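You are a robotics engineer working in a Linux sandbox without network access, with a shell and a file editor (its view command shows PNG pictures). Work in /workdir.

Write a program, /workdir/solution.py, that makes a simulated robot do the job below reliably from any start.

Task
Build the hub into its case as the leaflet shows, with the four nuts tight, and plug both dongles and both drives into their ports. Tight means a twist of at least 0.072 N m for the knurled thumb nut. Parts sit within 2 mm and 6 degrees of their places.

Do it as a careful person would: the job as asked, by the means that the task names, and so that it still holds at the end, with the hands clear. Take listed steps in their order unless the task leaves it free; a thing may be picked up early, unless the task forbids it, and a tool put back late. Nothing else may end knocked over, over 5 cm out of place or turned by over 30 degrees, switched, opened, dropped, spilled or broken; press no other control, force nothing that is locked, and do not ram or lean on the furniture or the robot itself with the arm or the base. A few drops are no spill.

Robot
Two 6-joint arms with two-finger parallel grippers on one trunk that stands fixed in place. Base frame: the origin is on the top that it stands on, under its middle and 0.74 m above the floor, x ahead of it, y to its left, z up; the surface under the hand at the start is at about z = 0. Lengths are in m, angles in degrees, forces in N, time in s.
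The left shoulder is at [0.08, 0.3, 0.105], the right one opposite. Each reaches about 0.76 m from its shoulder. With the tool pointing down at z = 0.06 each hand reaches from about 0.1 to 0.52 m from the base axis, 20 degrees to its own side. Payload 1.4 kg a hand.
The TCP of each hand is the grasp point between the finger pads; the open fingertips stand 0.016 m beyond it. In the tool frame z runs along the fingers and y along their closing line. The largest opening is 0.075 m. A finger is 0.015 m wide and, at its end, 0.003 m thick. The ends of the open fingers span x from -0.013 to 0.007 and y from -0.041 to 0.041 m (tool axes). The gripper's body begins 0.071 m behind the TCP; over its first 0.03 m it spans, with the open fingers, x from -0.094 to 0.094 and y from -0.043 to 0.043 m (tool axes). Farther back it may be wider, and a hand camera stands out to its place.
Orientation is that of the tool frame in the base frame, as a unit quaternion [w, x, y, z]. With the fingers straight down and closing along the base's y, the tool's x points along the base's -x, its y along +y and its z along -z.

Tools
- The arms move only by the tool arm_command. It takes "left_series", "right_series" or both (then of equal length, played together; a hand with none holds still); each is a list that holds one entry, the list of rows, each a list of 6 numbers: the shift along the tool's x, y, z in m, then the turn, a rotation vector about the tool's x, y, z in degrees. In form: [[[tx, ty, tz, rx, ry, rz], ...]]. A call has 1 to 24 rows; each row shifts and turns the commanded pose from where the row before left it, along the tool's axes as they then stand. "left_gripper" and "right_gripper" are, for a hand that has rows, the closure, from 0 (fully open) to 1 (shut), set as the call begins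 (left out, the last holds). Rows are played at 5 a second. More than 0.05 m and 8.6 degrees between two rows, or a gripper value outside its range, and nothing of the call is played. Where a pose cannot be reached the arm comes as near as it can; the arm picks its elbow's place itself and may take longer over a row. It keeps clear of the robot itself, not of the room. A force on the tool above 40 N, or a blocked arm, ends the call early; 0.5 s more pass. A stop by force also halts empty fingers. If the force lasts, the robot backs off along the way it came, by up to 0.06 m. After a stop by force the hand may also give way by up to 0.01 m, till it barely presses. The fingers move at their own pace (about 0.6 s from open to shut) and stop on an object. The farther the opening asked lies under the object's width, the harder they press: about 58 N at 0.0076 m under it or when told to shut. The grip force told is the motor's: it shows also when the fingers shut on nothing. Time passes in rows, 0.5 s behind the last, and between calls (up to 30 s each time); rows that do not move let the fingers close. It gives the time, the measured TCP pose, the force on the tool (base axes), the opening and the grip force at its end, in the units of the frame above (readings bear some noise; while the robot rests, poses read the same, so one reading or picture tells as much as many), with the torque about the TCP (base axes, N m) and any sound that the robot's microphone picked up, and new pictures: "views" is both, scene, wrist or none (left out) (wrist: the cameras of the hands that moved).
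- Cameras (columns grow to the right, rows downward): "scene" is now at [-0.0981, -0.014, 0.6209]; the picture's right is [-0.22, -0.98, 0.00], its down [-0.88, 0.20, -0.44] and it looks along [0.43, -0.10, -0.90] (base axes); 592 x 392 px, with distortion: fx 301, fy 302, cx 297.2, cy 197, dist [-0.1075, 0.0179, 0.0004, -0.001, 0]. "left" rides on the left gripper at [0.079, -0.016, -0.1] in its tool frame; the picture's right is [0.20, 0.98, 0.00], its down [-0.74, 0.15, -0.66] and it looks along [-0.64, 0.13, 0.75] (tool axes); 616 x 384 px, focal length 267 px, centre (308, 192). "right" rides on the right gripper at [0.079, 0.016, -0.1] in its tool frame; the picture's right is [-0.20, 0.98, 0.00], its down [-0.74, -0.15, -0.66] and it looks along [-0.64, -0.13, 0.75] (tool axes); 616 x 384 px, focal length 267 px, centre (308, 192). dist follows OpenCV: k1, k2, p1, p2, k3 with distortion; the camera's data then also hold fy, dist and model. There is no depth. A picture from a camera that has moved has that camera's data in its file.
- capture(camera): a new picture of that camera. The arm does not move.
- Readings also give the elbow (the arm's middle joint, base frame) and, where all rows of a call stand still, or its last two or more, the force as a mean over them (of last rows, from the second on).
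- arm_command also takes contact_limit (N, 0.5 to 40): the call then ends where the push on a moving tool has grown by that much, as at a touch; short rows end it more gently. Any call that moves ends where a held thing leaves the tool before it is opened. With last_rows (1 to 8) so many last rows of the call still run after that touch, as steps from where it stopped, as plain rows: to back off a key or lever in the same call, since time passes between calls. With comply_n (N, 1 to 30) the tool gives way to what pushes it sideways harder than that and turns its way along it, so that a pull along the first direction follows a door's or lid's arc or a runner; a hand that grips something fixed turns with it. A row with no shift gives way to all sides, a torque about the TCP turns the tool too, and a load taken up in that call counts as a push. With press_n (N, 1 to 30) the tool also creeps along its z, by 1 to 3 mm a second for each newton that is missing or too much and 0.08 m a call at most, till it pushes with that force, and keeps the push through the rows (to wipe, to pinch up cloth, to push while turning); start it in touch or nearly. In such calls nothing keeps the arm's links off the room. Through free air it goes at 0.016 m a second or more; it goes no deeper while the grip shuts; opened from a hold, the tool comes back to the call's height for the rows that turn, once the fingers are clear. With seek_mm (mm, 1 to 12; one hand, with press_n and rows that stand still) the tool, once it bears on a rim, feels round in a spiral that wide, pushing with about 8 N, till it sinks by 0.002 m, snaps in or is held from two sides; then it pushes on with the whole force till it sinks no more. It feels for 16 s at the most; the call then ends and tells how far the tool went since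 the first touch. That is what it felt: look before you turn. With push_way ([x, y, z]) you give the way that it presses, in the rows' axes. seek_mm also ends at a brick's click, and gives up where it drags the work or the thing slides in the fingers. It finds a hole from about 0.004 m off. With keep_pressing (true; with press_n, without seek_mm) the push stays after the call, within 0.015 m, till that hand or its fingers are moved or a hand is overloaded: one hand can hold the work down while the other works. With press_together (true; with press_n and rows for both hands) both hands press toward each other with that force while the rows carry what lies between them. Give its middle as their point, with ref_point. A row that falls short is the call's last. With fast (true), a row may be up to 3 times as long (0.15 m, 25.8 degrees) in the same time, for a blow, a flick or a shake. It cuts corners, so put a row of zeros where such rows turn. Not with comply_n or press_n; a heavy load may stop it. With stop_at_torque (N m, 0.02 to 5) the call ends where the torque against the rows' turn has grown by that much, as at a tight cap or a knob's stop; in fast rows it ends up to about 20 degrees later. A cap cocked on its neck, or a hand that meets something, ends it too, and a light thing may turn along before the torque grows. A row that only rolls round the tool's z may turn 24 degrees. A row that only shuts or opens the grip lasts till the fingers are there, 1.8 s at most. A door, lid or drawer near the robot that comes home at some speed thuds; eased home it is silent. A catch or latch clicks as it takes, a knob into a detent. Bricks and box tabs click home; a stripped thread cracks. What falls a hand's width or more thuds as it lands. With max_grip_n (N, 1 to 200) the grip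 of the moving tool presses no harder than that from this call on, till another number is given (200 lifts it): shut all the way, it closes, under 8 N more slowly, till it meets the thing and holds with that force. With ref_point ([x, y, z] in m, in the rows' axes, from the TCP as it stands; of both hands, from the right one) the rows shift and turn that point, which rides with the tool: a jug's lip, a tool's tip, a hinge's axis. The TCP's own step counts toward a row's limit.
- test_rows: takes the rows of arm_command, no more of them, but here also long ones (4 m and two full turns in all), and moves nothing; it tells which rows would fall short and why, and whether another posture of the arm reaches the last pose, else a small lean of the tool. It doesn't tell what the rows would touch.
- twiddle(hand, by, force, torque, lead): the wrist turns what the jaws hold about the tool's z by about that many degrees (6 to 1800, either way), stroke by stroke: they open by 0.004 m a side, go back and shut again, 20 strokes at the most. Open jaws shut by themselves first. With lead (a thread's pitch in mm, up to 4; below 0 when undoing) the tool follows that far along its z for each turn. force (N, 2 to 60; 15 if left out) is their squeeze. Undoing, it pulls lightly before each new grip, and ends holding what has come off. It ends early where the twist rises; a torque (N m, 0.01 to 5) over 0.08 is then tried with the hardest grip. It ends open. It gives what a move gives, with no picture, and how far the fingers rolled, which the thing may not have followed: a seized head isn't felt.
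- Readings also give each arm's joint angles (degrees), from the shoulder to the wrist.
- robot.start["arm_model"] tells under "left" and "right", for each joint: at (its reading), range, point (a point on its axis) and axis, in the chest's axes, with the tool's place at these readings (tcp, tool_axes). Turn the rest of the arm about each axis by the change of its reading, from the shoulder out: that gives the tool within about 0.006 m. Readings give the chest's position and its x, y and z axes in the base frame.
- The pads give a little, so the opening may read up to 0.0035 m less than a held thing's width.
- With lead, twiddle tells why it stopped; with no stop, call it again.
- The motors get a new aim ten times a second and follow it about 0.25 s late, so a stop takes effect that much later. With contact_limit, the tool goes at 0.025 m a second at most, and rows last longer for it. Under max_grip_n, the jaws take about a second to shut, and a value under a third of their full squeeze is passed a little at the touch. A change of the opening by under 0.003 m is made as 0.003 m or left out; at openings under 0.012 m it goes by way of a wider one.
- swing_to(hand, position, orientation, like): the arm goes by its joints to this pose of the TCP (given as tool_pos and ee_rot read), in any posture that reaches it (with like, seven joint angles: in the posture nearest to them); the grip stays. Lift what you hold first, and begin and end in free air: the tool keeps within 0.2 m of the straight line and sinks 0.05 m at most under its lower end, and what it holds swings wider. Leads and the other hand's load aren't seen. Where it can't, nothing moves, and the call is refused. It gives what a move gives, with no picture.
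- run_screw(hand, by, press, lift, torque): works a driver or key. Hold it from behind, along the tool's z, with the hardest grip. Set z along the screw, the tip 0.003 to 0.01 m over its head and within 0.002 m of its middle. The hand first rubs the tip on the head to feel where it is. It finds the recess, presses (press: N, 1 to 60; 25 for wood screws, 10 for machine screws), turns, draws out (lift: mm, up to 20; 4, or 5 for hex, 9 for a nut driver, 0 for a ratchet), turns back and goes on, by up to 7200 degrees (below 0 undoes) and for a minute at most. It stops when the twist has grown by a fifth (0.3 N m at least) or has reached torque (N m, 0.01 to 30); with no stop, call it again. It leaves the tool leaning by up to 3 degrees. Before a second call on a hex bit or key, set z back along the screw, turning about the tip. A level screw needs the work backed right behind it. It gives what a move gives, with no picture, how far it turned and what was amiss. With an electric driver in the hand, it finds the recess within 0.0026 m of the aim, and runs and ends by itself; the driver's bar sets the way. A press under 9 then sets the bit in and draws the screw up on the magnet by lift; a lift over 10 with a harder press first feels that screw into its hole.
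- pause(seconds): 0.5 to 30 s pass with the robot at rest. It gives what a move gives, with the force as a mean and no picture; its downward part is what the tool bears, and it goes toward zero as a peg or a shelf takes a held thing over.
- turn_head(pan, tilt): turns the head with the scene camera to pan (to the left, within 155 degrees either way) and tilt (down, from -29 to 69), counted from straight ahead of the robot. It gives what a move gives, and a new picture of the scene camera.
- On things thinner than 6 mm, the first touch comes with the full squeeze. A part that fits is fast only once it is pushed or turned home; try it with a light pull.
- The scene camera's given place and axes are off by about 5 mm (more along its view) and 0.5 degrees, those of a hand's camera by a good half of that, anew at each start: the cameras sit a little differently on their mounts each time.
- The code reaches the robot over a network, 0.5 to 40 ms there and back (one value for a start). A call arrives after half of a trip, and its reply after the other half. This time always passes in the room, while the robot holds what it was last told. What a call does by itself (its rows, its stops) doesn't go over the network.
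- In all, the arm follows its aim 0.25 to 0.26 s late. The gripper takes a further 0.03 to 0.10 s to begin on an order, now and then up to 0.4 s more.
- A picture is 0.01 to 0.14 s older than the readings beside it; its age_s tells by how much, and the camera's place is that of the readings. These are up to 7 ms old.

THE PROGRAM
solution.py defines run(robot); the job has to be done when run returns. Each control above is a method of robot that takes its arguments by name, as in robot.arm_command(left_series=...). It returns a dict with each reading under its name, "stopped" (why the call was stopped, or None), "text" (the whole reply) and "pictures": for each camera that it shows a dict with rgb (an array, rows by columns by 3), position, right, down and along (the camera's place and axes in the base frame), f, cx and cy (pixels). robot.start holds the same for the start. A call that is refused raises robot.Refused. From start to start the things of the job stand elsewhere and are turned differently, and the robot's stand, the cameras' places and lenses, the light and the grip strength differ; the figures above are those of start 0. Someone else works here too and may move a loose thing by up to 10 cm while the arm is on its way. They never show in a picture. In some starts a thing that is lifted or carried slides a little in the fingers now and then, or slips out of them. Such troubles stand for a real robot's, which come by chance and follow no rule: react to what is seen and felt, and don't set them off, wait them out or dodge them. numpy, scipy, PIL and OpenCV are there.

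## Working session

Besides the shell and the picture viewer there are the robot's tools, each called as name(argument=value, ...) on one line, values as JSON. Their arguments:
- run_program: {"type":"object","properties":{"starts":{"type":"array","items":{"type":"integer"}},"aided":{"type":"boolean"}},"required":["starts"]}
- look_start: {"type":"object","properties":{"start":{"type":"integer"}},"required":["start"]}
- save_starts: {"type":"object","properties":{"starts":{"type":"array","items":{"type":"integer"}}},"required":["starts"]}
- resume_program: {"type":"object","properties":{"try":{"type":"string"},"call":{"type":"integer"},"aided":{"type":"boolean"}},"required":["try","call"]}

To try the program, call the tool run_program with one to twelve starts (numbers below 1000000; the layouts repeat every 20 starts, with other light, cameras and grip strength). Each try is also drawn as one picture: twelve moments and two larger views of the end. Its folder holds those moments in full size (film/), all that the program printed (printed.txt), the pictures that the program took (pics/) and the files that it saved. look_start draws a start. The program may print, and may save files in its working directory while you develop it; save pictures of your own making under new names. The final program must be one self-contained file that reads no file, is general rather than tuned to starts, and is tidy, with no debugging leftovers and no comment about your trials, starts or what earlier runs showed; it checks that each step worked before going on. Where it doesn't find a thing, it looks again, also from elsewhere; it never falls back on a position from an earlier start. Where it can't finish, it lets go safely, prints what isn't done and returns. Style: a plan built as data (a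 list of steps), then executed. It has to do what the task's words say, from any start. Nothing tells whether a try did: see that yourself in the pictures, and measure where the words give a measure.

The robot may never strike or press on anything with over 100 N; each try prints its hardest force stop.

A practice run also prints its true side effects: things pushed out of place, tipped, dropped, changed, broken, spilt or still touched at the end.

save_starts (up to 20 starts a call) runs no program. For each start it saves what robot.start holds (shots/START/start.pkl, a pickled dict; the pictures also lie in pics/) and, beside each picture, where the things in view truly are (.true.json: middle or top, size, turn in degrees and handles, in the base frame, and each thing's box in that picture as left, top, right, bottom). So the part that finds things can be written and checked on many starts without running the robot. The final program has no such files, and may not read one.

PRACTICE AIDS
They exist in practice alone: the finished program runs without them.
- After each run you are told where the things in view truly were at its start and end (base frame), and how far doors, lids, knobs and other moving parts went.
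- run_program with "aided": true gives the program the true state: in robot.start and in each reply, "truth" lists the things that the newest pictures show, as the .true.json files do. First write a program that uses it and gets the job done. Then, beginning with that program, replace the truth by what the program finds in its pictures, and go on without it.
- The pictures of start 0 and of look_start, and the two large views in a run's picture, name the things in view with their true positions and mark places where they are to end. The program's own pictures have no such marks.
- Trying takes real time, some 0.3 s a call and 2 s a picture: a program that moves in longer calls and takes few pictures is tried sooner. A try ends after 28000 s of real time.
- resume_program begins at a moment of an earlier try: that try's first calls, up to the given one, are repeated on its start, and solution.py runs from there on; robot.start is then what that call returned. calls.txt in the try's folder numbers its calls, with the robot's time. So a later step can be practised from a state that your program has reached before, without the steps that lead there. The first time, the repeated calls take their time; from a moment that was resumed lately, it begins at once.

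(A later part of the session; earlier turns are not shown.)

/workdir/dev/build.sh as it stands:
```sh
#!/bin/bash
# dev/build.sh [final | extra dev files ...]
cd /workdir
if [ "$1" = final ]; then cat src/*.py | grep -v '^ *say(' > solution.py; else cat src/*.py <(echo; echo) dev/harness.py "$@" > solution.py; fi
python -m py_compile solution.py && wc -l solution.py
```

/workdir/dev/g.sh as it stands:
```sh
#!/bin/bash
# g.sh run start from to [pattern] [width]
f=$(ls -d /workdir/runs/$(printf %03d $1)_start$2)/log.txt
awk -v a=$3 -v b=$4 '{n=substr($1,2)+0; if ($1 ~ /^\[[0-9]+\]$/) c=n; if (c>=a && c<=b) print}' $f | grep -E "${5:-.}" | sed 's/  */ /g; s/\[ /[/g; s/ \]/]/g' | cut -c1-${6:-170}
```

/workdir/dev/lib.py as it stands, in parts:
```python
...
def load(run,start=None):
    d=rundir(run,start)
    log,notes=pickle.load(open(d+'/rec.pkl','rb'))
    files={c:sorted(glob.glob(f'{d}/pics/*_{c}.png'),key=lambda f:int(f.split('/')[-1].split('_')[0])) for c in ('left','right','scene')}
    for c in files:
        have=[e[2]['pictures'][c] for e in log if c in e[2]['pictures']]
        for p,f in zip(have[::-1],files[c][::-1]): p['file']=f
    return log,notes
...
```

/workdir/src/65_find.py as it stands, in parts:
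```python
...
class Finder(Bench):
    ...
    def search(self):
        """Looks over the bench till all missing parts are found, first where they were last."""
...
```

```bash
cd /workdir && cat > dev/cmds.py <<'EOF'
"""cmds.py run start side from to: readings and summed commands (base frame) at each call"""
import sys,pickle,numpy as np
from scipy.spatial.transform import Rotation as R
np.set_printoptions(precision=1,suppress=True,linewidth=200)
run,start,side,a,b=sys.argv[1:6]
log,notes=pickle.load(open('/workdir/runs/%03d_start%s/rec.pkl'%(int(run),start),'rb'))
def pose(r):
    w,x,y,z=r[side+'_ee_rot']; T=np.eye(4); T[:3,:3]=R.from_quat([x,y,z,w]).as_matrix(); T[:3,3]=1000*np.array(r[side+'_tool_pos']); return T
tot=np.zeros(3); first=None
for i in range(int(a),int(b)+1):
    n,k,r=log[i]
    if 'clock' not in r: print(i,n); continue
    rows=k.get(side+'_series'); T=pose(r)
    if first is None: first=T[:3,3].copy()
    elif rows: tot+=T[:3,:3]@(1000*np.array(rows[0])[:,:3].sum(0))
    print(i,'rows',len(rows[0]) if rows else '-','cmd',tot,'pos',T[:3,3]-first,'F',np.array(r[side+'_wrist_force']),'w',round(1000*r[side+'_grip_width'],1),r[side+'_finger_force'],r.get('heard',''))
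EOF
python dev/cmds.py 42 203 right 151 164; echo; python dev/cmds.py 42 210 right 1252 1263; echo; python dev/cmds.py 42 204 left 1090 1101; dev/g.sh 42 204 1090 1101 'load|look'; dev/g.sh 42 202 1020 1040 'load|locate|pick'; diff old/src_039/40_arm.py src/40_arm.py; diff old/src_039/20_kit.py src/20_kit.py
```

```text
151 capture
152 rows 10 cmd [0. 0. 0.] pos [0. 0. 0.] F [-0.2  0.3  0.9] w 14.3 0.0 
153 rows 9 cmd [ 1.7 -0.7  1.2] pos [ 1.2 -0.4  0.5] F [-1.  -0.5 -1.4] w 14.3 0.0 
154 rows 9 cmd [ 4.6 -2.4  1.9] pos [ 3.1 -2.2  0.8] F [ 0.1 -0.1  0.5] w 14.3 0.0 
155 rows 10 cmd [ 5.7 -2.4 -7.1] pos [ 5.4 -1.3 -6.3] F [-1.  -0.6 -0.3] w 14.3 0.0 
156 rows 9 cmd [ 4.6 -3.2 -8.6] pos [ 4.2 -2.7 -9.5] F [ 0.   0.  -0.2] w 14.3 0.0 
157 rows 9 cmd [ 3.6 -2.2 -7.5] pos [ 3.  -2.3 -9.3] F [-3.7 -7.9 -2.8] w 14.3 0.0 
158 rows 1 cmd [ 3.6 -2.2 -7.5] pos [ 2.5 -2.1 -8.8] F [-0.7  0.4 -0.4] w 6.2 30.2 
159 rows 3 cmd [ 3.  -1.4 -9.6] pos [ 1.6 -1.8 -8.8] F [1.4 1.2 0.2] w 6.2 30.0 
160 capture
161 rows 6 cmd [ 2.4 -1.   1. ] pos [ 1.1 -1.7 -8.3] F [-1.  -4.   0.1] w 6.2 30.5 
162 rows 14 cmd [ 4.8 -0.1 -6.5] pos [ 4.  -0.8 -8.1] F [2.9 4.7 1.6] w 6.2 31.3 
163 rows 5 cmd [ 2.1 -0.9  1. ] pos [ 2.6 -0.3 -7.9] F [-0.6  0.3 -3.9] w 6.2 30.8 
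164 rows 18 cmd [ 1.4 -2.3 -6.6] pos [ 2.4 -1.5 -8. ] F [3.  6.1 0.3] w 6.2 30.1 

1252 rows 22 cmd [0. 0. 0.] pos [0. 0. 0.] F [-1.6 -2.  -0.8] w 24.0 0.1 
1253 capture
1254 rows 10 cmd [-1.7 -2.3 -5.9] pos [ -2.1  -3.8 -11.5] F [3.  5.2 0.5] w 24.0 0.0 
1255 rows 9 cmd [-2.7  0.  -1.9] pos [-2.8 -0.6 -5.8] F [ 6.6 10.8  0.4] w 24.0 0.0 
1256 rows 9 cmd [-3.4 -0.6 -3.3] pos [-3.6 -1.1 -6.5] F [0.2 0.8 0. ] w 24.0 0.1 
1257 rows 11 cmd [ -3.8  -0.7 -15.4] pos [ -5.1  -2.8 -21.3] F [ 2.1  3.2 -0.5] w 24.0 0.0 
1258 rows 9 cmd [ -2.7   0.5 -13.2] pos [ -2.7   0.8 -14.4] F [1.2 1.6 0.3] w 24.0 0.0 
1259 rows 9 cmd [ -3.7  -1.2 -16.9] pos [ -4.7  -2.9 -22.9] F [1.3 2.5 0.2] w 24.0 0.1 
1260 rows 1 cmd [ -3.7  -1.2 -16.9] pos [ -5.1  -2.1 -19.8] F [-0.2 -1.1 -0.7] w 15.1 52.2 
1261 rows 2 cmd [ -2.7  -0.1 -16.6] pos [ -3.3  -0.5 -16.2] F [1.  1.1 0.3] w 15.1 52.1 
1262 capture
1263 rows 6 cmd [-1.9 -0.6  2.5] pos [-2.3 -1.6  1.4] F [ 1.2  1.6 -2. ] w 15.1 52.0 

1090 rows 21 cmd [0. 0. 0.] pos [0. 0. 0.] F [  7.8 -11.5   1.9] w 24.1 0.1 
1091 capture
1092 rows 9 cmd [ 0.4  2.7 -4.1] pos [ 0.3  1.4 -7.8] F [-6.   9.1 -3.3] w 24.1 0.1 
1093 rows 9 cmd [ 0.9  4.1 -1.2] pos [ 1.1  1.8 -2.4] F [-1.3  1.2 -0.6] w 24.1 0.0 
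1094 rows 9 cmd [ 1.6  6.  -2.6] pos [ 1.3  3.1 -7.4] F [ 1.9 -2.5  1.5] w 24.1 0.0 
1095 rows 10 cmd [  2.7   7.2 -11. ] pos [  2.2   5.4 -15.7] F [ 1.4 -3.  -0.4] w 24.1 0.1 
1096 rows 9 cmd [  2.5   6.1 -10.7] pos [ 3.8  3.2 -7.9] F [  7.2 -10.5   2.1] w 24.1 0.0 
1097 rows 10 cmd [  0.3   6.4 -16.8] pos [  0.    4.6 -20.6] F [-1.   1.1 -0.8] w 24.1 0.0 
1098 rows 1 cmd [  0.3   6.4 -16.8] pos [  0.2   4.4 -20.2] F [-0.1  0.9  0.5] w 15.0 52.3 
1099 rows 3 cmd [ -1.1   3.2 -15.5] pos [  0.6   2.3 -14.1] F [-2.7  3.4 -0.7] w 15.0 52.5 
1100 capture
1101 rows 6 cmd [-1.3  3.1  3.4] pos [1.2 2.3 5. ] F [-2.8  4.8 -1.3] w 15.0 52.1 
[1091] look left note 231 placed share 0.53 n 501 [-2.59 -0.72 -1.31 0.24 -0.12 -0.09] [-0.51 -0.94 0. 0. 0. -0.64]
[1100] look left note 233 placed share 0.61 n 425 [0.04 -0.12 0.63 -0.15 0.01 0.03] [-0.11 -0.01 0. 0. 0. 0.12]
[1100] load note 234 share 0.5 n 59 [-12.67 -0. 22.19] [18.49 -0. 0.09 0. -2.06 0.]
[1027] locate nut note 222 share 0.74 n 44 [13.75 23.34 61.12] [-0.17 0.12 0.52 0. 0. 0.]
[1027] pick dongle left [70. 110. 22.5] lean 0.0 yaw,tilt [-0. 38.] -> [-21.85 41.5 43.95] [-90. 38.] merit -7.05
[1030] locate dongle note 224 share 0.92 n 93 [70.29 109.82 22.5] [0.29 -0.18 0. 0. 0. 0.3]
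[1038] load note 226 share 0.71 n 45 [-1.67 0. 15.71] [5.11 0. -0.01 0. -0.1 0.]
[1039] TROUBLE in pick : the dongle sits badly in the jaws
247a248,253
>     @property
>     def twisting(self):
>         """How hard (N m) the hand twists clockwise, as seen from above: the mean of its reading and of what the wrist's lag tells."""
>         lag = self.sign * (self.joints - self.chain.solve(self.command))[5]
>         return (self.torque[2] + lag / self.GIVE[5]) / 2
> 
281c287,288
<         """Goes to a pose nearby and shakes the friction out of the joints, so that the hand does not jump later."""
---
>         """Goes to a pose nearby and shakes the friction out of the joints, lest the hand jump later. Tells whether the way was free."""
>         trim = self.trim
287c294,298
<                 return
---
>                 break
>         free = self.trim[2] > trim[2] - 6
>         if not free:
>             self.trim = trim
>         return free
93c93,94
<     solids += [prism(ring(3.3, x, y, 16), MAT, 15, WHITE) for x, y in PEGS]
---
>     for x, y in PEGS:
>         solids += [prism(ring(3.3, x, y, 16), MAT, 15, WHITE), prism(ring(1.5, x, y, 8), 15, 19, WHITE, sharp=False)]
```

```bash
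cd /workdir && cat > dev/track.py <<'EOF'
"""track.py run start regex x y from to: true pose of the thing nearest to x,y whenever it changes"""
import sys,pickle,re,numpy as np
run,start,pat,x,y,a,b=sys.argv[1:8]
log,notes=pickle.load(open('/workdir/runs/%03d_start%s/rec.pkl'%(int(run),start),'rb'))
B=next(t['centre'] for n,k,r in log for t in r.get('truth') or [] if 'board' in t['name']); last=None; out=[]
for i in range(int(a),min(int(b),len(log))):
    T=log[i][2].get('truth') or []
    P=lambda t:np.round(1000*(np.array(t['centre'])-np.array(B)*(1,1,0))).astype(int)
    L=[t for t in T if re.search(pat,t['name']) and 'centre' in t and np.linalg.norm(P(t)[:2]-(float(x),float(y)))<25]
    bd=[P(t) for t in T if 'board' in t['name']]
    if L:
        s=f"{P(L[0])} t{L[0].get('tilt')} y{L[0].get('yaw'):.0f}"+(f" B{bd[0]}" if bd and np.abs(bd[0][:2]).max()>0 else '')
        if s!=last: out.append(f'{i}: {s}'); last=s
print(' | '.join(out).replace('  ',' '))
EOF
python dev/track.py 42 203 'short spacer' -115 105 145 360; echo; python dev/track.py 42 201 'short spacer' -115 -141 195 232; echo; python dev/track.py 42 209 'short spacer' -115 105 248 290; echo;  python dev/track.py 41 62 'short spacer' -115 -141 60 300; echo; for s in 201 203 209; do dev/g.sh 42 $s 0 400 'locate short' 130; done
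```

```text
145: [-115 105  19] t0 y-90 | 158: [-115 108  20] t0 y-53 | 159: [-114 108  20] t0 y-53 | 161: [-115 108  20] t0 y-53 | 162: [-114 107  20] t1 y-66 | 163: [-114 107  21] t1 y-66 | 164: [-114 107  21] t4 y-59 | 166: [-114 107  21] t6 y-66 | 167: [-114 107  21] t5 y-66 | 168: [-114 107  21] t5 y-59 | 169: [-114 107  21] t6 y-59 | 170: [-114 107  21] t6 y-66 | 171: [-114 107  21] t5 y-66 | 172: [-114 107  21] t5 y-59 | 221: [-114 108  21] t3 y-59 | 225: [-114 108  21] t2 y-66 | 227: [-114 108  21] t2 y-59 | 228: [-114 108  21] t1 y-59 | 229: [-114 108  20] t6 y-68 | 231: [-114 108  20] t2 y-59 | 232: [-114 108  21] t1 y-59 | 233: [-114 108  20] t3 y-67 | 234: [-114 108  21] t3 y-67 | 235: [-114 108  21] t1 y-59 | 273: [-114 107  21] t0 y-66 | 275: [-114 107  21] t2 y-59 | 276: [-114 107  21] t3 y-59 | 277: [-114 107  21] t5 y-66 | 279: [-114 107  21] t5 y-59 | 280: [-114 107  21] t6 y-59 | 281: [-114 107  21] t5 y-66 | 283: [-114 107  21] t5 y-59 | 308: [-114 107  21] t3 y-59 | 311: [-114 107  21] t2 y-59 | 312: [-114 107  21] t1 y-66 | 314: [-114 108  21] t1 y-59 | 316: [-114 107  21] t0 y-66 | 318: [-114 108  21] t0 y-59 | 320: [-114 107  21] t0 y-66 | 322: [-114 107  21] t1 y-59 | 324: [-114 107  21] t0 y-59 | 353: [-114 108  21] t1 y-59 | 357: [-115 106  20] t2 y-56 | 358: [-116 107  25] t2 y-56 | 359: [-116 108  34] t2 y-56

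195: [-115 -141  19] t0 y-90 | 206: [-115 -142  19] t0 y-90 | 208: [-116 -140  23] t1 y-90 | 209: [-114 -141  19] t1 y-89 | 210: [-115 -141  22] t1 y-89 | 211: [-115 -142  20] t0 y-90 | 212: [-116 -140  23] t1 y-89 | 213: [-114 -141  19] t1 y-88 | 214: [-115 -140  21] t1 y-88 | 215: [-115 -141  19] t0 y-89 | 216: [-115 -141  22] t1 y-88 | 217: [-114 -141  20] t1 y-88 | 218: [-115 -141  24] t1 y-88 | 219: [-111 -144  22] t1 y-88 | 221: [-100 -140  13] t90 y54

248: [-115 105  19] t0 y-90 | 256: [-115 105  21] t0 y-96 | 257: [-115 105  20] t0 y-96 | 259: [-116 104  24] t1 y-96 | 260: [-113 107  23] t1 y-95 | 261: [-115 103  23] t1 y-95 | 262: [-114 108  23] t0 y-96 | 263: [-116 104  23] t1 y-96 | 264: [-115 105  20] t1 y-95 | 265: [-115 105  23] t1 y-95 | 266: [-114 105  20] t0 y-96 | 267: [-115 104  22] t1 y-96 | 268: [-115 104  20] t0 y-95 | 269: [-115 103  23] t1 y-96 | 270: [-115 108  23] t0 y-96 | 272: [-114 112  14] t90 y-8

65: [-115 -141  19] t0 y-90 | 119: [-114 -143  20] t2 y-66 | 122: [-114 -143  20] t2 y-67 | 123: [-113 -143  20] t3 y-50 | 124: [-113 -143  22] t3 y-50 | 125: [-114 -143  20] t2 y-52 | 127: [-113 -142  21] t5 y-40 | 128: [-113 -142  21] t6 y-40 | 129: [-113 -142  21] t6 y-32 | 130: [-113 -142  21] t7 y-32 | 131: [-113 -142  21] t8 y-40 | 132: [-113 -142  21] t9 y-40 | 133: [-113 -142  21] t9 y-32 | 160: [-113 -142  21] t8 y-32 | 162: [-113 -142  21] t8 y-31 | 169: [-113 -142  21] t8 y-32 | 171: [-113 -142  21] t8 y-31 | 172: [-113 -142  21] t8 y-32 | 188: [-113 -141  21] t9 y-5 | 189: [-113 -141  21] t10 y-6 | 190: [-113 -141  21] t9 y-13 | 191: [-113 -141  21] t12 y-11 | 192: [-113 -141  21] t11 y-6 | 193: [-113 -141  21] t11 y-7 | 194: [-113 -141  21] t13 y-11 | 195: [-113 -141  21] t13 y-9 | 196: [-113 -141  21] t13 y-7 | 197: [-113 -141  21]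 t13 y-9 | 198: [-113 -141  21] t14 y-7 | 199: [-113 -141  22] t14 y-8 | 200: [-113 -141  22] t13 y-9 | 227: [-113 -141  22] t12 y-9 | 230: [-108 -145  13] t90 y62

[133] locate short spacer note 45 share 0.93 n 37 [-114.46 140.86 19.] [0.54 -0.14 0. 0. 0. 0.]
[151] locate short spacer note 51 share 0.91 n 29 [-33.52 -23.57 35.9] [-0.08 -0.07 0.4 0. 0. 0.]
[154] locate short spacer note 53 share 0.92 n 33 [-114.43 104.73 19.] [0.57 -0.27 0. 0. 0. 0.]
[176] locate short spacer note 59 share 0.89 n 24 [-33.54 23.48 36.15] [-0.22 -0.02 0.65 0. 0. 0.]
[179] locate short spacer note 61 share 0.93 n 37 [-114.59 -104.96 19.] [0.41 0.04 0. 0. 0. 0.]
[199] locate short spacer note 67 share 0.88 n 29 [13.48 -23.54 35.78] [0.06 0.02 0.28 0. 0. 0.]
[202] locate short spacer note 69 share 0.93 n 40 [-114.52 -140.96 19.] [0.48 0.04 0. 0. 0. 0.]
[239] locate short spacer note 77 share 0.85 n 17 [-100.19 -139.84 13.95] [-0.03 0. -0.19 0. 0.98 0.]
[249] locate short spacer note 79 share 0.9 n 28 [-99.97 -139.58 13.95] [0.33 0. 0.03 0. -0.73 -0.]
[273] locate short spacer note 85 share 0.94 n 46 [-98.39 -73.04 14.25] [-0.36 0.36 0. 0. 0. 0.]
[300] locate short spacer note 96 share 0.82 n 25 [13.37 23.75 35.67] [-0.03 0.29 0.17 0. 0. 0.]
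[103] locate short spacer note 36 share 0.93 n 40 [-114.34 -140.92 19.] [0.66 0.08 0. 0. 0. 0.]
[123] locate short spacer note 42 share 0.9 n 26 [-32.86 -23.5 35.88] [0.4 -0.01 0.38 0. 0. 0.]
[126] locate short spacer note 44 share 0.93 n 41 [-114.4 -104.99 19.] [0.6 0.01 0. 0. 0. 0.]
[148] locate short spacer note 50 share 0.87 n 27 [-33.69 23.69 36.07] [-0.1 0.08 0.57 0. 0. 0.]
[151] locate short spacer note 52 share 0.93 n 38 [-114.5 104.93 19.] [0.5 -0.07 0. 0. 0. 0.]
[190] locate short spacer note 60 share 0.9 n 38 [-114.89 141.06 19.] [0.11 0.06 0. 0. 0. 0.]
[212] locate short spacer note 66 share 0.87 n 28 [13.42 -23.05 36.01] [0.11 0.14 0.51 0. 0. 0.]
[218] locate short spacer note 68 share 0.84 n 40 [-113.27 106.05 19.] [1.94 -2.09 0. 0. 0. 0.]
[263] locate short spacer note 79 share 0.93 n 38 [-113.09 108.49 19.] [-0.15 -0.01 0. 0. 0. 0.]
[305] locate short spacer note 89 share 0.88 n 31 [-114.42 108.66 19.] [1.88 0.69 0. 0. 0. 0.]
[346] locate short spacer note 98 share 0.84 n 41 [-115.26 105.29 19.] [-1.9 -1.49 0. 0. 0. 0.]
[372] locate short spacer note 104 share 0.81 n 24 [13.34 23.41 35.94] [0.05 -0.26 0.44 0. 0. 0.]
[196] locate short spacer note 70 share 0.76 n 38 [-114.22 -140.94 19.] [0.78 0.06 0. 0. 0. 0.]
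[217] locate short spacer note 76 share 0.72 n 33 [-32.89 -23.55 36.03] [0.36 0.01 0.53 0. 0. 0.]
[220] locate short spacer note 78 share 0.82 n 37 [-114.28 -104.91 19.] [0.72 0.09 0. 0. 0. 0.]
[250] locate short spacer note 89 share 0.79 n 25 [-33.35 23.28 35.13] [0.16 -0.01 -0.37 0. 0. 0.]
[253] locate short spacer note 91 share 0.84 n 40 [-114.5 104.86 19.] [0.5 -0.14 0. 0. 0. 0.]
[296] locate short spacer note 102 share 0.83 n 43 [-115.01 141.02 19.] [-0.01 0.02 0. 0. 0. 0.]
[329] locate short spacer note 113 share 0.85 n 30 [13.58 -23.18 35.41] [0.05 0.3 -0.09 0. 0. 0.]
[335] locate short spacer note 115 share 0.65 n 37 [-112.62 113.12 13.95] [-0.82 -0. 0.78 0. -0.77 -0.]
[356] locate short spacer note 121 share 0.64 n 39 [-126.14 49.38 14.25] [0.35 1.13 0. 0. 0. 0.]
[376] locate short spacer note 127 share 0.88 n 31 [13.47 23.24 36.13] [0.02 -0.28 0.63 0. 0. 0.]
```

```bash
cd /workdir && ls dev old; grep -l "max_grip" dev/* old/* old/*/* 2>/dev/null; grep -n "max_grip" dev/*.py | cut -c1-200 | head; cat dev/resume.sh; for f in dev/x_peg*.py; do echo "## $f"; cat $f; done | head -70
```

```text
dev:
armfit.py
ba.py
base.py
bias.py
build.sh
calls.py
cap.py
case.py
cmds.py
colours.py
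conf.py
crops.py
ed.py
edge.py
edge2.py
fake.py
g.sh
good.py
harness.py
held.py
ident.py
kin.py
kitfit.py
lay.py
lib.py
onpost.py
pk.py
pk2.py
pk3.py
plans.py
plugfit.py
push.py
rec.py
refit.py
resume.sh
sheet.py
standid.py
susp.py
tr.py
track.py
twists.py
twists2.py
v.py
where.py
widen.py
wig.py
x_app.py
x_capture.py
x_fault.py
x_hook.py
x_pin.py
x_push.py
x_selfcol.py
x_stiff.py
x_survey.py
x_truthfind.py

old:
dev1
src1
src_023
src_026
src_029
src_032
src_034b
src_036
src_039
src_041
dev/x_pin.py
dev/x_pin.py:21:            for width, limit in S[name]: arm.play(Z, width, max_grip_n=limit)
#!/bin/bash
# resume.sh run start step [stop] [extra files]: builds a program that goes on from that checkpoint, prints the call
cd /workdir; f=$(ls runs/$(printf %03d $1)_start$2/state_$3_*.bin | head -1); call=$(basename $f .bin | cut -d_ -f3)
echo "RESUME = ($3, $call, '$(base64 -w0 $f)'); STOP = ${4:-None}" > /tmp/resume.py
dev/build.sh "${@:5}" /tmp/resume.py; echo "try $(basename $(dirname $f)) call $call"
## dev/x_peg*.pycat: 'dev/x_peg*.py': No such file or directory
```

```bash
cd /workdir && cat dev/x_pin.py; ls runs | grep -E "^03[78]"; for d in runs/038_*; do echo $d; cat $d/printed.txt | tail -12 | cut -c1-200; done | head -60; cat dev/x_stiff.py | head -40
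```

```text
def dev_run(robot):
    w = Worker(robot)
    dice = np.random.default_rng(int(abs(w.arms[0].base[0, 3]) * 1e4))
    for arm in w.arms: w.get_bearings(arm)
    Z = [np.zeros(6)]
    S = {'p4.7': [(4.7, 200)], 'p5.8': [(5.8, 200)], 'p6.5': [(6.5, 200)], '10-5.8': [(10, 200), (5.8, 200)], 'shut4': [(0, 4)], 'shut10': [(0, 10)]}
    for k, part in enumerate([p for p in w.loose if p.kind is SHORT]):
        move = Planner(w, part).to_seat(part, CASE @ PLAN[0][2], 30 * UP, lambda arm, tools: -0.08 * np.abs(tilt_of(tools) - 12))
        arm, peg = move.arm, part.pose[:3, 3].copy()
        centre = part.pose @ move.grasp
        w.travel(arm, shift(z=14) @ centre, width=15.5)
        w.look(arm)
        arm.settle(shift(z=9) @ centre, within=1.0)
        for name in dice.permutation(list(S)):
            goal = centre @ shift(y=dice.choice([-1.3, 1.3]))
            arm.settle(goal, within=0.7)
            v = w.look(arm); before = apply(inv(v.pose @ inv(arm.mount)), peg)[1]
            q = Part(SHORT, shift(*peg)); keep = w.loose; v.bodies = [b for b in v.bodies if b is not part]
            f = _locate(v, q, (2, 2, 0, 0, 0, 0), [SHORT.dim]); moved = np.linalg.norm(q.pose[:3, 3] - peg)
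            a0 = apply(inv(arm.pose), peg)[1]
            for width, limit in S[name]: arm.play(Z, width, max_grip_n=limit)
            ws = arm.width, arm.squeeze; a1 = apply(inv(arm.pose), peg)[1]
            arm.follow([shift(z=6.5) @ goal] * 2, pace=3); F = arm.force[2]; z = arm.miss(goal)[2]
            arm.follow([shift(z=-1) @ goal] * 2, pace=3)
            say('RES', name, 'moved', moved, 'before', before, 'shift', (a1 - a0) * np.sign(before), *ws, 'Fz', F, z)
            arm.grip(15.5)
            if F < -5: break
        w.rise(arm)
037_start22
037_start23
037_start26
037_start28
037_start34
037_start35
038_start21
038_start24
038_start25
038_start26
038_start28
038_start29
038_start32
038_start33
038_start34
038_start35
038_start37
038_start38
runs/038_start21

runs/038_start24

runs/038_start25
[244] ENDED the left arm did not get through
runs/038_start26

runs/038_start28
[183] ENDED the left arm did not get through
runs/038_start29

runs/038_start32
[265] ENDED the left arm did not get through
runs/038_start33

runs/038_start34

runs/038_start35

runs/038_start37
[253] ENDED the left arm did not get through
runs/038_start38

def dev_run(robot):
    first, REC.base, data = RESUME; self = loads(_b64.b64decode(data), robot); out = []
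    for arm in self.arms:
        s = 1 if arm.side == 'left' else -1
        for x, y, yaw, tilt in ((-60, 70, -50, 10), (70, 70, -90, 25)):
            P = shift(x, s * y, MAT) @ attitude(s * yaw, tilt) @ frame(pos=-TIP)
            self.travel(arm, shift(z=10) @ P, width=0); arm.settle(shift(z=5) @ P)
            base = arm.chain.solve(arm.command) - arm.joints
            for d in ((0, 0, -3), (0, 0, -8), (0, 0, -14), (4, 0, -14), (-4, 0, -14), (0, 4, -14), (0, -4, -14), (0, 0, -20), (0, 0, -8)):
                if not arm.follow([shift(*d) @ P] * 2, pace=3): break
                r = REC.log[-1][2]
                out.append((arm.side, arm.joints, arm.chain.solve(arm.command) - arm.joints - base, r[arm.side + '_wrist_force'], r[arm.side + '_wrist_torque'], d))
            arm.follow([shift(z=15) @ P], pace=5)
    _pk.dump(out, open('stiff.pkl', 'wb'))
```

```bash
cd /workdir && cat runs/037_start*/log.txt | grep RES | awk '{n[$3]++; if ($5>1.2) m[$3]++; if ($(NF-1)<-3) b[$3]++} END{for (k in n) print k, n[k], "moved", m[k]+0, "bind", b[k]+0}'; cat runs/037_start22/log.txt | grep RES | head -14 | cut -c1-120; cat dev/x_hook.py; cat runs/038_start21/log.txt | grep -E "RES|binds" | head -20 | cut -c1-140
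```

```text
twist 8 moved 8 bind 1
gone 7 moved 4 bind 0
in 8 moved 3 bind 0
out 10 moved 4 bind 0
close 170 moved 161 bind 6
[51] RES close rel 11.19 before 1.72 z 12.87 after 0.22 w 6.5 26.2 d [-0.  0.  1.] turned 3.0 
[60] RES close rel 14.89 before -1.86 z 13.51 after -0.32 w 6.1 24.9 d [-1.  0.  1.] turned -5.0 
[69] RES close rel 14.85 before -1.22 z 13.36 after -1.85 w 6.1 55.0 d [-2.  1.  1.] turned -19.0 HOOKED
[76] RES   out [0.09 1.79 0.5  2.39 0.64 2.3 ] now -1.73 lift 0.12 -4.8 [-2.  1.  1.]
[80] RES   twist [] now -2.02 lift 2.7 -1.0 [-1.  0.  2.]
[89] RES close rel 67.38 before 1.27 z 13.68 after 0.25 w 6.0 55.1 d [-0. -1.  1.] turned 5.0 
[99] RES close rel 89.93 before -0.8 z 13.52 after -1.83 w 6.5 29.1 d [-2.  0.  2.] turned 0.0 HOOKED
[103] RES   twist [] now -0.18 lift 2.29 -1.3 [-0.  1.  3.]
[114] RES close rel 15.02 before -1.71 z 13.41 after -0.08 w 6.0 54.8 d [-1.  0.  1.] turned 1.0 
[123] RES close rel 44.94 before -1.59 z 13.57 after 0.04 w 6.1 24.3 d [-1.  0.  1.] turned -17.0 
[133] RES close rel 33.79 before -1.38 z 14.15 after -0.51 w 6.1 25.0 d [-1.  0.  1.] turned 10.0 
[142] RES close rel 67.55 before 1.69 z 14.09 after 0.3 w 6.1 54.6 d [-1. -1.  1.] turned 31.0 
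[154] RES close rel 89.85 before -0.92 z 13.48 after -0.58 w 6.1 54.2 d [-1. -0.  0.] turned -6.0 
[164] RES close rel 89.91 before 2.11 z 12.87 after 0.82 w 6.0 24.3 d [-0. -0.  0.] turned -25.0 
def dev_run(robot):
    w = Worker(robot)
    dice = np.random.default_rng(int(abs(w.arms[0].base[0, 3]) * 1e4))
    for arm in w.arms: w.get_bearings(arm)
    B = np.array(next(t['centre'] for t in robot.start['truth'] if 'board' in t['name'])) * (1, 1, 0)
    def truth(peg):
        for e in REC.log[::-1]:
            c = [t for t in e[2].get('truth') or [] if 'short spacer' in t['name'] and np.linalg.norm(1000 * (t['centre'] - B) - peg) < 25]
            if c: return 1000 * (c[0]['centre'] - B) - peg, c[0]['yaw'], c[0].get('tilt')
    def offset(arm, peg):
        v = w.look(arm, strained=True); return apply(inv(v.pose @ inv(arm.mount)), peg)
    for part in [p for p in w.loose if p.kind is SHORT]:
        peg = part.pose[:3, 3].copy(); arm = w.arms[int(peg[1] < 0)]; first = True
        for trial in range(9):
            d, yaw0, tilt = truth(peg)
            if tilt > 8 or np.linalg.norm(d) > 1.8: say('RES gone', d, tilt); break
            rel = dice.choice([0, 45]); side = dice.choice([-1, 1]); off = dice.choice([0, 0.9, 1.4]); lean = dice.choice([10., 15., 20.])
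            tools = grasps(part, rel + 90 * np.arange(4), np.full(4, lean))
            centre = tools[Planner(w, part).rate(arm, tools, 7.5).argmax()]
            if first: w.travel(arm, shift(z=14) @ centre, width=15.5); first = False
            else: arm.follow([shift(z=14) @ arm.pose, shift(z=14) @ centre])
            w.look(arm)
            goal = centre @ shift(y=-side * off)
            arm.settle(shift(z=9) @ goal, within=1.5); arm.settle(goal, within=0.8)
            arm.grip(2.5); arm.follow([shift(z=-3) @ goal] * 2, pace=2); after = offset(arm, peg); d, yaw1, tilt = truth(peg)
            hooked = abs(after[1]) > 1.2 and np.linalg.norm(d[:2]) > 0.5
            say('RES close rel', rel, 'yaw0', yaw0, 'after', after[1], 'w', arm.width, arm.squeeze, 'd', d, 'HOOKED' if hooked else '')
            if hooked or trial == 8:
                w.loose.remove(part); part.hold(inv(goal) @ part.pose); arm.load = part; n = len(REC.log)
                try:
                    w.pull_off(arm, centre); say('RES pulled', len(REC.log) - n, arm.miss(centre), arm.force)
                    arm.follow(arm.eased(shift(z=[7, 16]) @ centre), pace=4)
                    w.check_load(arm, w.look(arm)); say('RES   up', arm.miss(centre), arm.force, truth(peg), part.pose[:3, 3])
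                    spot = shift(25 * (peg[0] > -100) + 25, 0.45 * np.sign(peg[1]) * (abs(peg[1]) - 105), 0)
                    arm.follow([shift(z=25) @ centre, shift(-20, 0, 25) @ centre, shift(-20, 0, -4) @ centre]); w.let_go(arm)
                except Trouble as e: say('RES FAILED', e, truth(peg))
                break
            arm.grip(15.5); w.look(arm)
        w.rise(arm)
[48] RES close rel 0 yaw0 -90.0 after 0.14 w 6.2 49.8 d [0. 0. 0.] 
[59] RES close rel 0 yaw0 -97.0 after 0.3 w 6.2 50.1 d [0. 1. 0.] 
[70] RES close rel 45 yaw0 -97.0 after -1.72 w 6.2 47.0 d [-2.  1.  1.] HOOKED
[71] RES pulled 1 [ 0.71  0.99 -4.09] [-1.1  0.6 -2. ]
[73] RES   up [ -1.09   1.71 -13.45] [-0.4  0.2 -2.6] (array([ 1., -1., 15.]), -82.0, 2) [-0.51 -0.85 13.46]
[85] RES close rel 45 yaw0 -90.0 after 0.21 w 6.4 31.8 d [-1.  1.  0.] 
[96] RES close rel 0 yaw0 -90.0 after -0.24 w 6.2 49.1 d [-1.  1.  0.] 
[108] RES close rel 0 yaw0 -96.0 after -1.8 w 6.2 47.8 d [-2.  0.  1.] HOOKED
[109]    binds [ 0.84  1.7  -3.53] [-0.4 -0.1 -1.1]
[111]    binds [-0.75  1.86 -3.26] [-0.   0.2 -1.7]
[113] RES pulled 5 [ 1.25  0.87 -4.66] [ 1.49  1.41 -1.1 ]
[115] RES   up [  1.1    0.72 -12.19] [ 0.4 -0.1 -1.3] (array([-2.,  0., 14.]), -94.0, 1) [-0.5   0.   12.74]
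[128] RES close rel 0 yaw0 -90.0 after 0.78 w 6.4 32.0 d [0. 0. 0.] 
[137] RES close rel 45 yaw0 -90.0 after -0.77 w 6.2 49.2 d [ 0. -1.  1.] 
[148] RES close rel 45 yaw0 -87.0 after -0.46 w 6.4 31.7 d [0. 0. 0.] 
[160] RES close rel 0 yaw0 -84.0 after -1.0 w 6.2 28.1 d [3. 1. 1.] 
[162] RES gone [2. 1. 0.] 8
[172] RES close rel 45 yaw0 -90.0 after -0.33 w 6.2 49.5 d [0. 0. 0.] 
[182] RES close rel 45 yaw0 -90.0 after 0.4 w 6.2 49.1 d [0. 0. 0.] 
[192] RES close rel 45 yaw0 -92.0 after -0.17 w 6.2 50.3 d [0. 0. 0.] 
```

```bash
cd /workdir && grep -l "RES shut4" runs/*/log.txt | head; grep -h "RES \(p4.7\|p5.8\|p6.5\|10-5.8\|shut4\|shut10\)" runs/*/log.txt | sed 's/  */ /g' | sort -k3,3 | awk '{n[$3]++; if ($(NF-1)<-3) b[$3]++; w[$3]+=$10; f[$3]+=$11} END{for (k in n) print k, n[k], "bind", b[k]+0, w[k]/n[k], f[k]/n[k]}'; grep -h "RES shut4" runs/*/log.txt | head -24; ls -la --time-style=full-iso dev/x_pin.py dev/x_hook.py runs/03[5-8]_start2[2]/log.txt
```

```text
runs/035_start20/log.txt
runs/035_start22/log.txt
runs/035_start23/log.txt
shut4 7 bind 1 5.51429 23.9143
p4.7 7 bind 1 5.41429 16.8857
10-5.8 8 bind 2 6.2875 25.75
shut10 10 bind 7 4.37 25.43
p5.8 8 bind 1 6.075 28.7125
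p6.5 10 bind 0 6.95 3.85
[51] RES shut4 moved 0.27 before 1.17 shift -0.08 6.0 35.3 Fz -0.5 -5.26
[100] RES shut4 moved 0.0 before -2.12 shift -1.9 2.1 6.3 Fz -5.3 -0.09
[145] RES shut4 moved 1.5 before 1.14 shift -1.49 7.3 4.7 Fz -2.2 -2.23
[53] RES shut4 moved 0.55 before -1.27 shift -0.84 6.0 30.2 Fz -1.7 -4.29
[92] RES shut4 moved 0.74 before 2.06 shift -0.83 6.8 5.8 Fz -0.2 -5.8
[135] RES shut4 moved 0.0 before 2.95 shift -1.19 2.1 51.5 Fz -1.5 -0.46
[203] RES shut4 moved 5.1 before 1.19 shift 0.33 8.3 33.6 Fz -1.2 0.55
-rw-r--r-- 1 agent agent  2758 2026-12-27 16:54:02.430001252 +0000 dev/x_hook.py
-rw-r--r-- 1 agent agent  1747 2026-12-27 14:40:07.958692865 +0000 dev/x_pin.py
-rw-r--r-- 1 agent agent  6073 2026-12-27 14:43:45.653050484 +0000 runs/035_start22/log.txt
-rw-r--r-- 1 agent agent 25907 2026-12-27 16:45:42.295326035 +0000 runs/037_start22/log.txt
```

```bash
cd /workdir && for a in "201 right 238 245" "201 X 776 784" "201 X 973 981" "203 X 1012 1020" "209 X 868 876"; do set -- $a; echo "== $a"; dev/g.sh 42 $1 $(( $3 - 12 )) $4 'pick|hold|TROUBLE|locate' 150; side=$(dev/g.sh 42 $1 0 $4 'look' | tail -1 | awk '{print $3}'); python dev/cmds.py 42 $1 $side $3 $4; done
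```

```text
== 201 right 238 245
[233] pick short spacer right [-100.02 -139.93 13.95] lean 90.0 yaw,tilt [-36.13 -38.] -> [-100. -75. 16.85] [60. 38.] merit -7.66
[239] locate short spacer note 77 share 0.85 n 17 [-100.19 -139.84 13.95] [-0.03 0. -0.19 0. 0.98 0.]
[245] TROUBLE in pick : the hand does not get down to the short spacer
238 rows 3 cmd [0. 0. 0.] pos [0. 0. 0.] F [-5.1 -2.   1.9] w 16.0 0.1 
239 capture
240 rows 10 cmd [-2.4  1.2 -6. ] pos [-3.9  2.7 -7.5] F [-0.8 -0.5  0.2] w 16.0 0.0 
241 rows 9 cmd [ 0.4  0.1 -4.3] pos [-1.2  1.9 -5.4] F [-1.4 -0.2  0.4] w 16.0 0.1 
242 rows 9 cmd [ 2.9 -1.8 -4.6] pos [ 0.4  0.9 -5.8] F [-0.1  0.4 -0.3] w 16.0 0.1 
243 rows 11 cmd [  2.9  -2.3 -14.7] pos [  1.4   0.9 -11.5] F [2.4 1.1 3. ] w 16.0 0.3 
244 rows 9 cmd [  2.1  -2.2 -17.7] pos [  0.9   1.3 -11.8] F [1.4 1.2 3.5] w 16.0 0.0 
245 rows 9 cmd [  1.7  -2.7 -20.7] pos [ -1.3   0.5 -14.3] F [-0.2  0.7  3.8] w 16.0 0.1 
== 201 X 776 784
[764] locate nut note 199 share 0.76 n 76 [33.79 -225.45 6.] [-1. 0. 1.07 -0. 1.67 0.]
[777] pick nut right [-124.08 -74.02 16.2] lean 90.0 yaw,tilt [-30.01 -38.] -> [-125. -75. 18.5] [60. 38.] merit -8.26
[780] locate nut note 205 share 0.87 n 35 [-123.88 -75.02 16.2] [-0.77 0. 0.67 0. 0.66 0.]
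[784] TROUBLE in pick : the hand does not get down to the nut
776 rows 1 cmd [0. 0. 0.] pos [0. 0. 0.] F [0.2 0.6 0.2] w 18.5 0.1 
777 rows 4 cmd [ 1.2  0.9 21.7] pos [ 0.2 -0.3 16.6] F [ 0.   0.  -2.5] w 18.5 0.0 
778 rows 1 cmd [ 1.4  0.8 27.5] pos [ 0.7 -0.1 25.5] F [-0.5 -0.8 -0.6] w 18.5 0.0 
779 rows 9 cmd [ 2.1 -6.6 11. ] pos [ 3.9 -8.9 13.7] F [-0.6  0.3  0.7] w 18.5 0.0 
780 capture
781 rows 10 cmd [ 2.4 -8.   5.5] pos [ 3.7 -9.9  7.4] F [ 0.5  0.3 -0.2] w 18.5 0.0 
782 rows 11 cmd [ 2.1 -8.4 -8.5] pos [ 2.8 -9.1  2. ] F [0.  0.3 3.3] w 18.5 0.5 
783 rows 10 cmd [  2.7  -9.5 -15.6] pos [ 4.  -8.1 -1.7] F [ 1.2 -0.1  5.2] w 18.5 0.0 
784 rows 9 cmd [  2.5 -11.7 -19.7] pos [ 4.3 -8.6 -1.7] F [0.  2.4 7.6] w 18.5 0.1 
== 201 X 973 981
[970] pick nut right [-124.66 -76.15 16.2] lean 90.0 yaw,tilt [-29.89 -38.] -> [-125. -75. 18.5] [60. 38.] merit -7.83
[976] locate nut note 238 share 0.5 n 25 [-125.7 -73.8 16.2] [1.52 0. -2.07 0. -0.2 -0.]
[981] TROUBLE in pick : the hand does not get down to the nut
973 rows 1 cmd [0. 0. 0.] pos [0. 0. 0.] F [-4.4 -0.3 -4.8] w 18.3 0.1 
974 rows 24 cmd [-27.9 430.9 -42.5] pos [  60.1  400.2 -117.3] F [-3.7 -2.4  0.8] w 18.3 0.1 
975 rows 11 cmd [-107.7  513.3  -73.5] pos [ -12.2  485.4 -154.7] F [0.6 0.4 3.1] w 18.3 0.1 
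976 capture
977 rows 10 cmd [-108.7  515.7  -78.3] pos [ -15.1  488.2 -160.1] F [-0.1 -0.6  0.3] w 18.3 0.1 
978 rows 9 cmd [-110.3  517.7  -77.5] pos [ -16.6  489.6 -160.1] F [-0.8 -0.1 -0.2] w 18.3 0.1 
979 rows 11 cmd [-110.4  518.6  -91. ] pos [ -15.8  492.6 -166.2] F [ 0.5  0.6 -0.2] w 18.3 0.2 
980 rows 10 cmd [-111.4  517.   -96.2] pos [ -16.2  493.1 -168.9] F [-0.4 -1.2  5.8] w 21.2 0.1 
981 rows 9 cmd [-111.8  514.9  -99.5] pos [ -15.7  492.3 -168.9] F [-0.3  0.4  5.4] w 21.2 0.1 
== 203 X 1012 1020
[1009] pick nut left [-124.59 52.33 16.2] lean 90.0 yaw,tilt [43.65 -38.] -> [-125. 50. 18.5] [-60. 38.] merit -9.12
[1015] locate nut note 232 share 0.73 n 23 [-124.5 52.5 16.2] [0.06 0. 0.18 0. -1.04 -0.]
[1020] TROUBLE in pick : the hand does not get down to the nut
1012 rows 1 cmd [0. 0. 0.] pos [0. 0. 0.] F [-0.8 -1.2 -1.9] w 14.3 0.1 
1013 rows 24 cmd [   6.8 -427.8  -45.2] pos [  52.7 -406.4 -113.8] F [ 5.9 -0.8  0.4] w 20.2 0.0 
1014 rows 9 cmd [ -54.4 -491.   -72.3] pos [  -5.8 -470.7 -146.6] F [ 5.4 -1.6  0.3] w 20.2 0.1 
1015 capture
1016 rows 9 cmd [ -55.5 -491.8  -77. ] pos [  -7.2 -471.6 -152.6] F [-0.6  0.1  0.8] w 20.2 0.1 
1017 rows 9 cmd [ -56.5 -492.5  -76. ] pos [  -8.3 -472.1 -151.7] F [-0.5  1.2  0.1] w 20.2 0.1 
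1018 rows 11 cmd [ -56.5 -493.1  -89.4] pos [  -7.8 -473.2 -162.2] F [ 0.9 -0.3  1.8] w 20.2 0.0 
1019 rows 9 cmd [ -56.9 -492.8  -91.6] pos [  -7.5 -473.3 -162.4] F [ 1.6 -0.9  2.5] w 20.2 0.1 
1020 rows 9 cmd [ -57.5 -492.   -94. ] pos [  -7.5 -473.6 -162.4] F [ 2.5 -1.2  4. ] w 20.2 0.0 
== 209 X 868 876
[868] pick nut left [-7.52 231.45 5.82] lean 56.3 yaw,tilt [-113.23 10.] -> [-125. 50. 15.68] [180. -38.] merit -14.9
[872] locate nut note 234 share 0.72 n 43 [-7.1 230.47 5.82] [-0.78 0.41 -0.61 -0. 0.06 0.04]
[876] TROUBLE in pick : the hand does not get down to the nut
868 capture
869 rows 1 cmd [0. 0. 0.] pos [0. 0. 0.] F [-5.6  2.6 -2.4] w 0.0 44.0 
870 rows 24 cmd [ -4.5  39.8 -15.1] pos [-50.1   9.   -8.8] F [ 2.8 -0.4  2.6] w 20.0 0.1 
871 rows 8 cmd [-15.5  46.5 -21.7] pos [-64.9  10.4 -11.7] F [0.8 0.2 1.8] w 20.0 0.1 
872 capture
873 rows 10 cmd [-14.9  44.7 -26.8] pos [-63.7   8.8 -17.7] F [0.9 1.  0.2] w 20.0 0.1 
874 rows 12 cmd [-15.7  44.4 -42.4] pos [-64.2   8.3 -28.5] F [1.  0.  2.9] w 20.0 0.1 
875 rows 9 cmd [-16.1  44.9 -46.1] pos [-64.2   8.3 -28.7] F [1.4 0.1 5.1] w 20.0 0.1 
876 rows 9 cmd [-16.4  45.  -49.7] pos [-64.2   8.2 -28.9] F [ 1.4 -0.9  8.9] w 20.0 0.1 
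```

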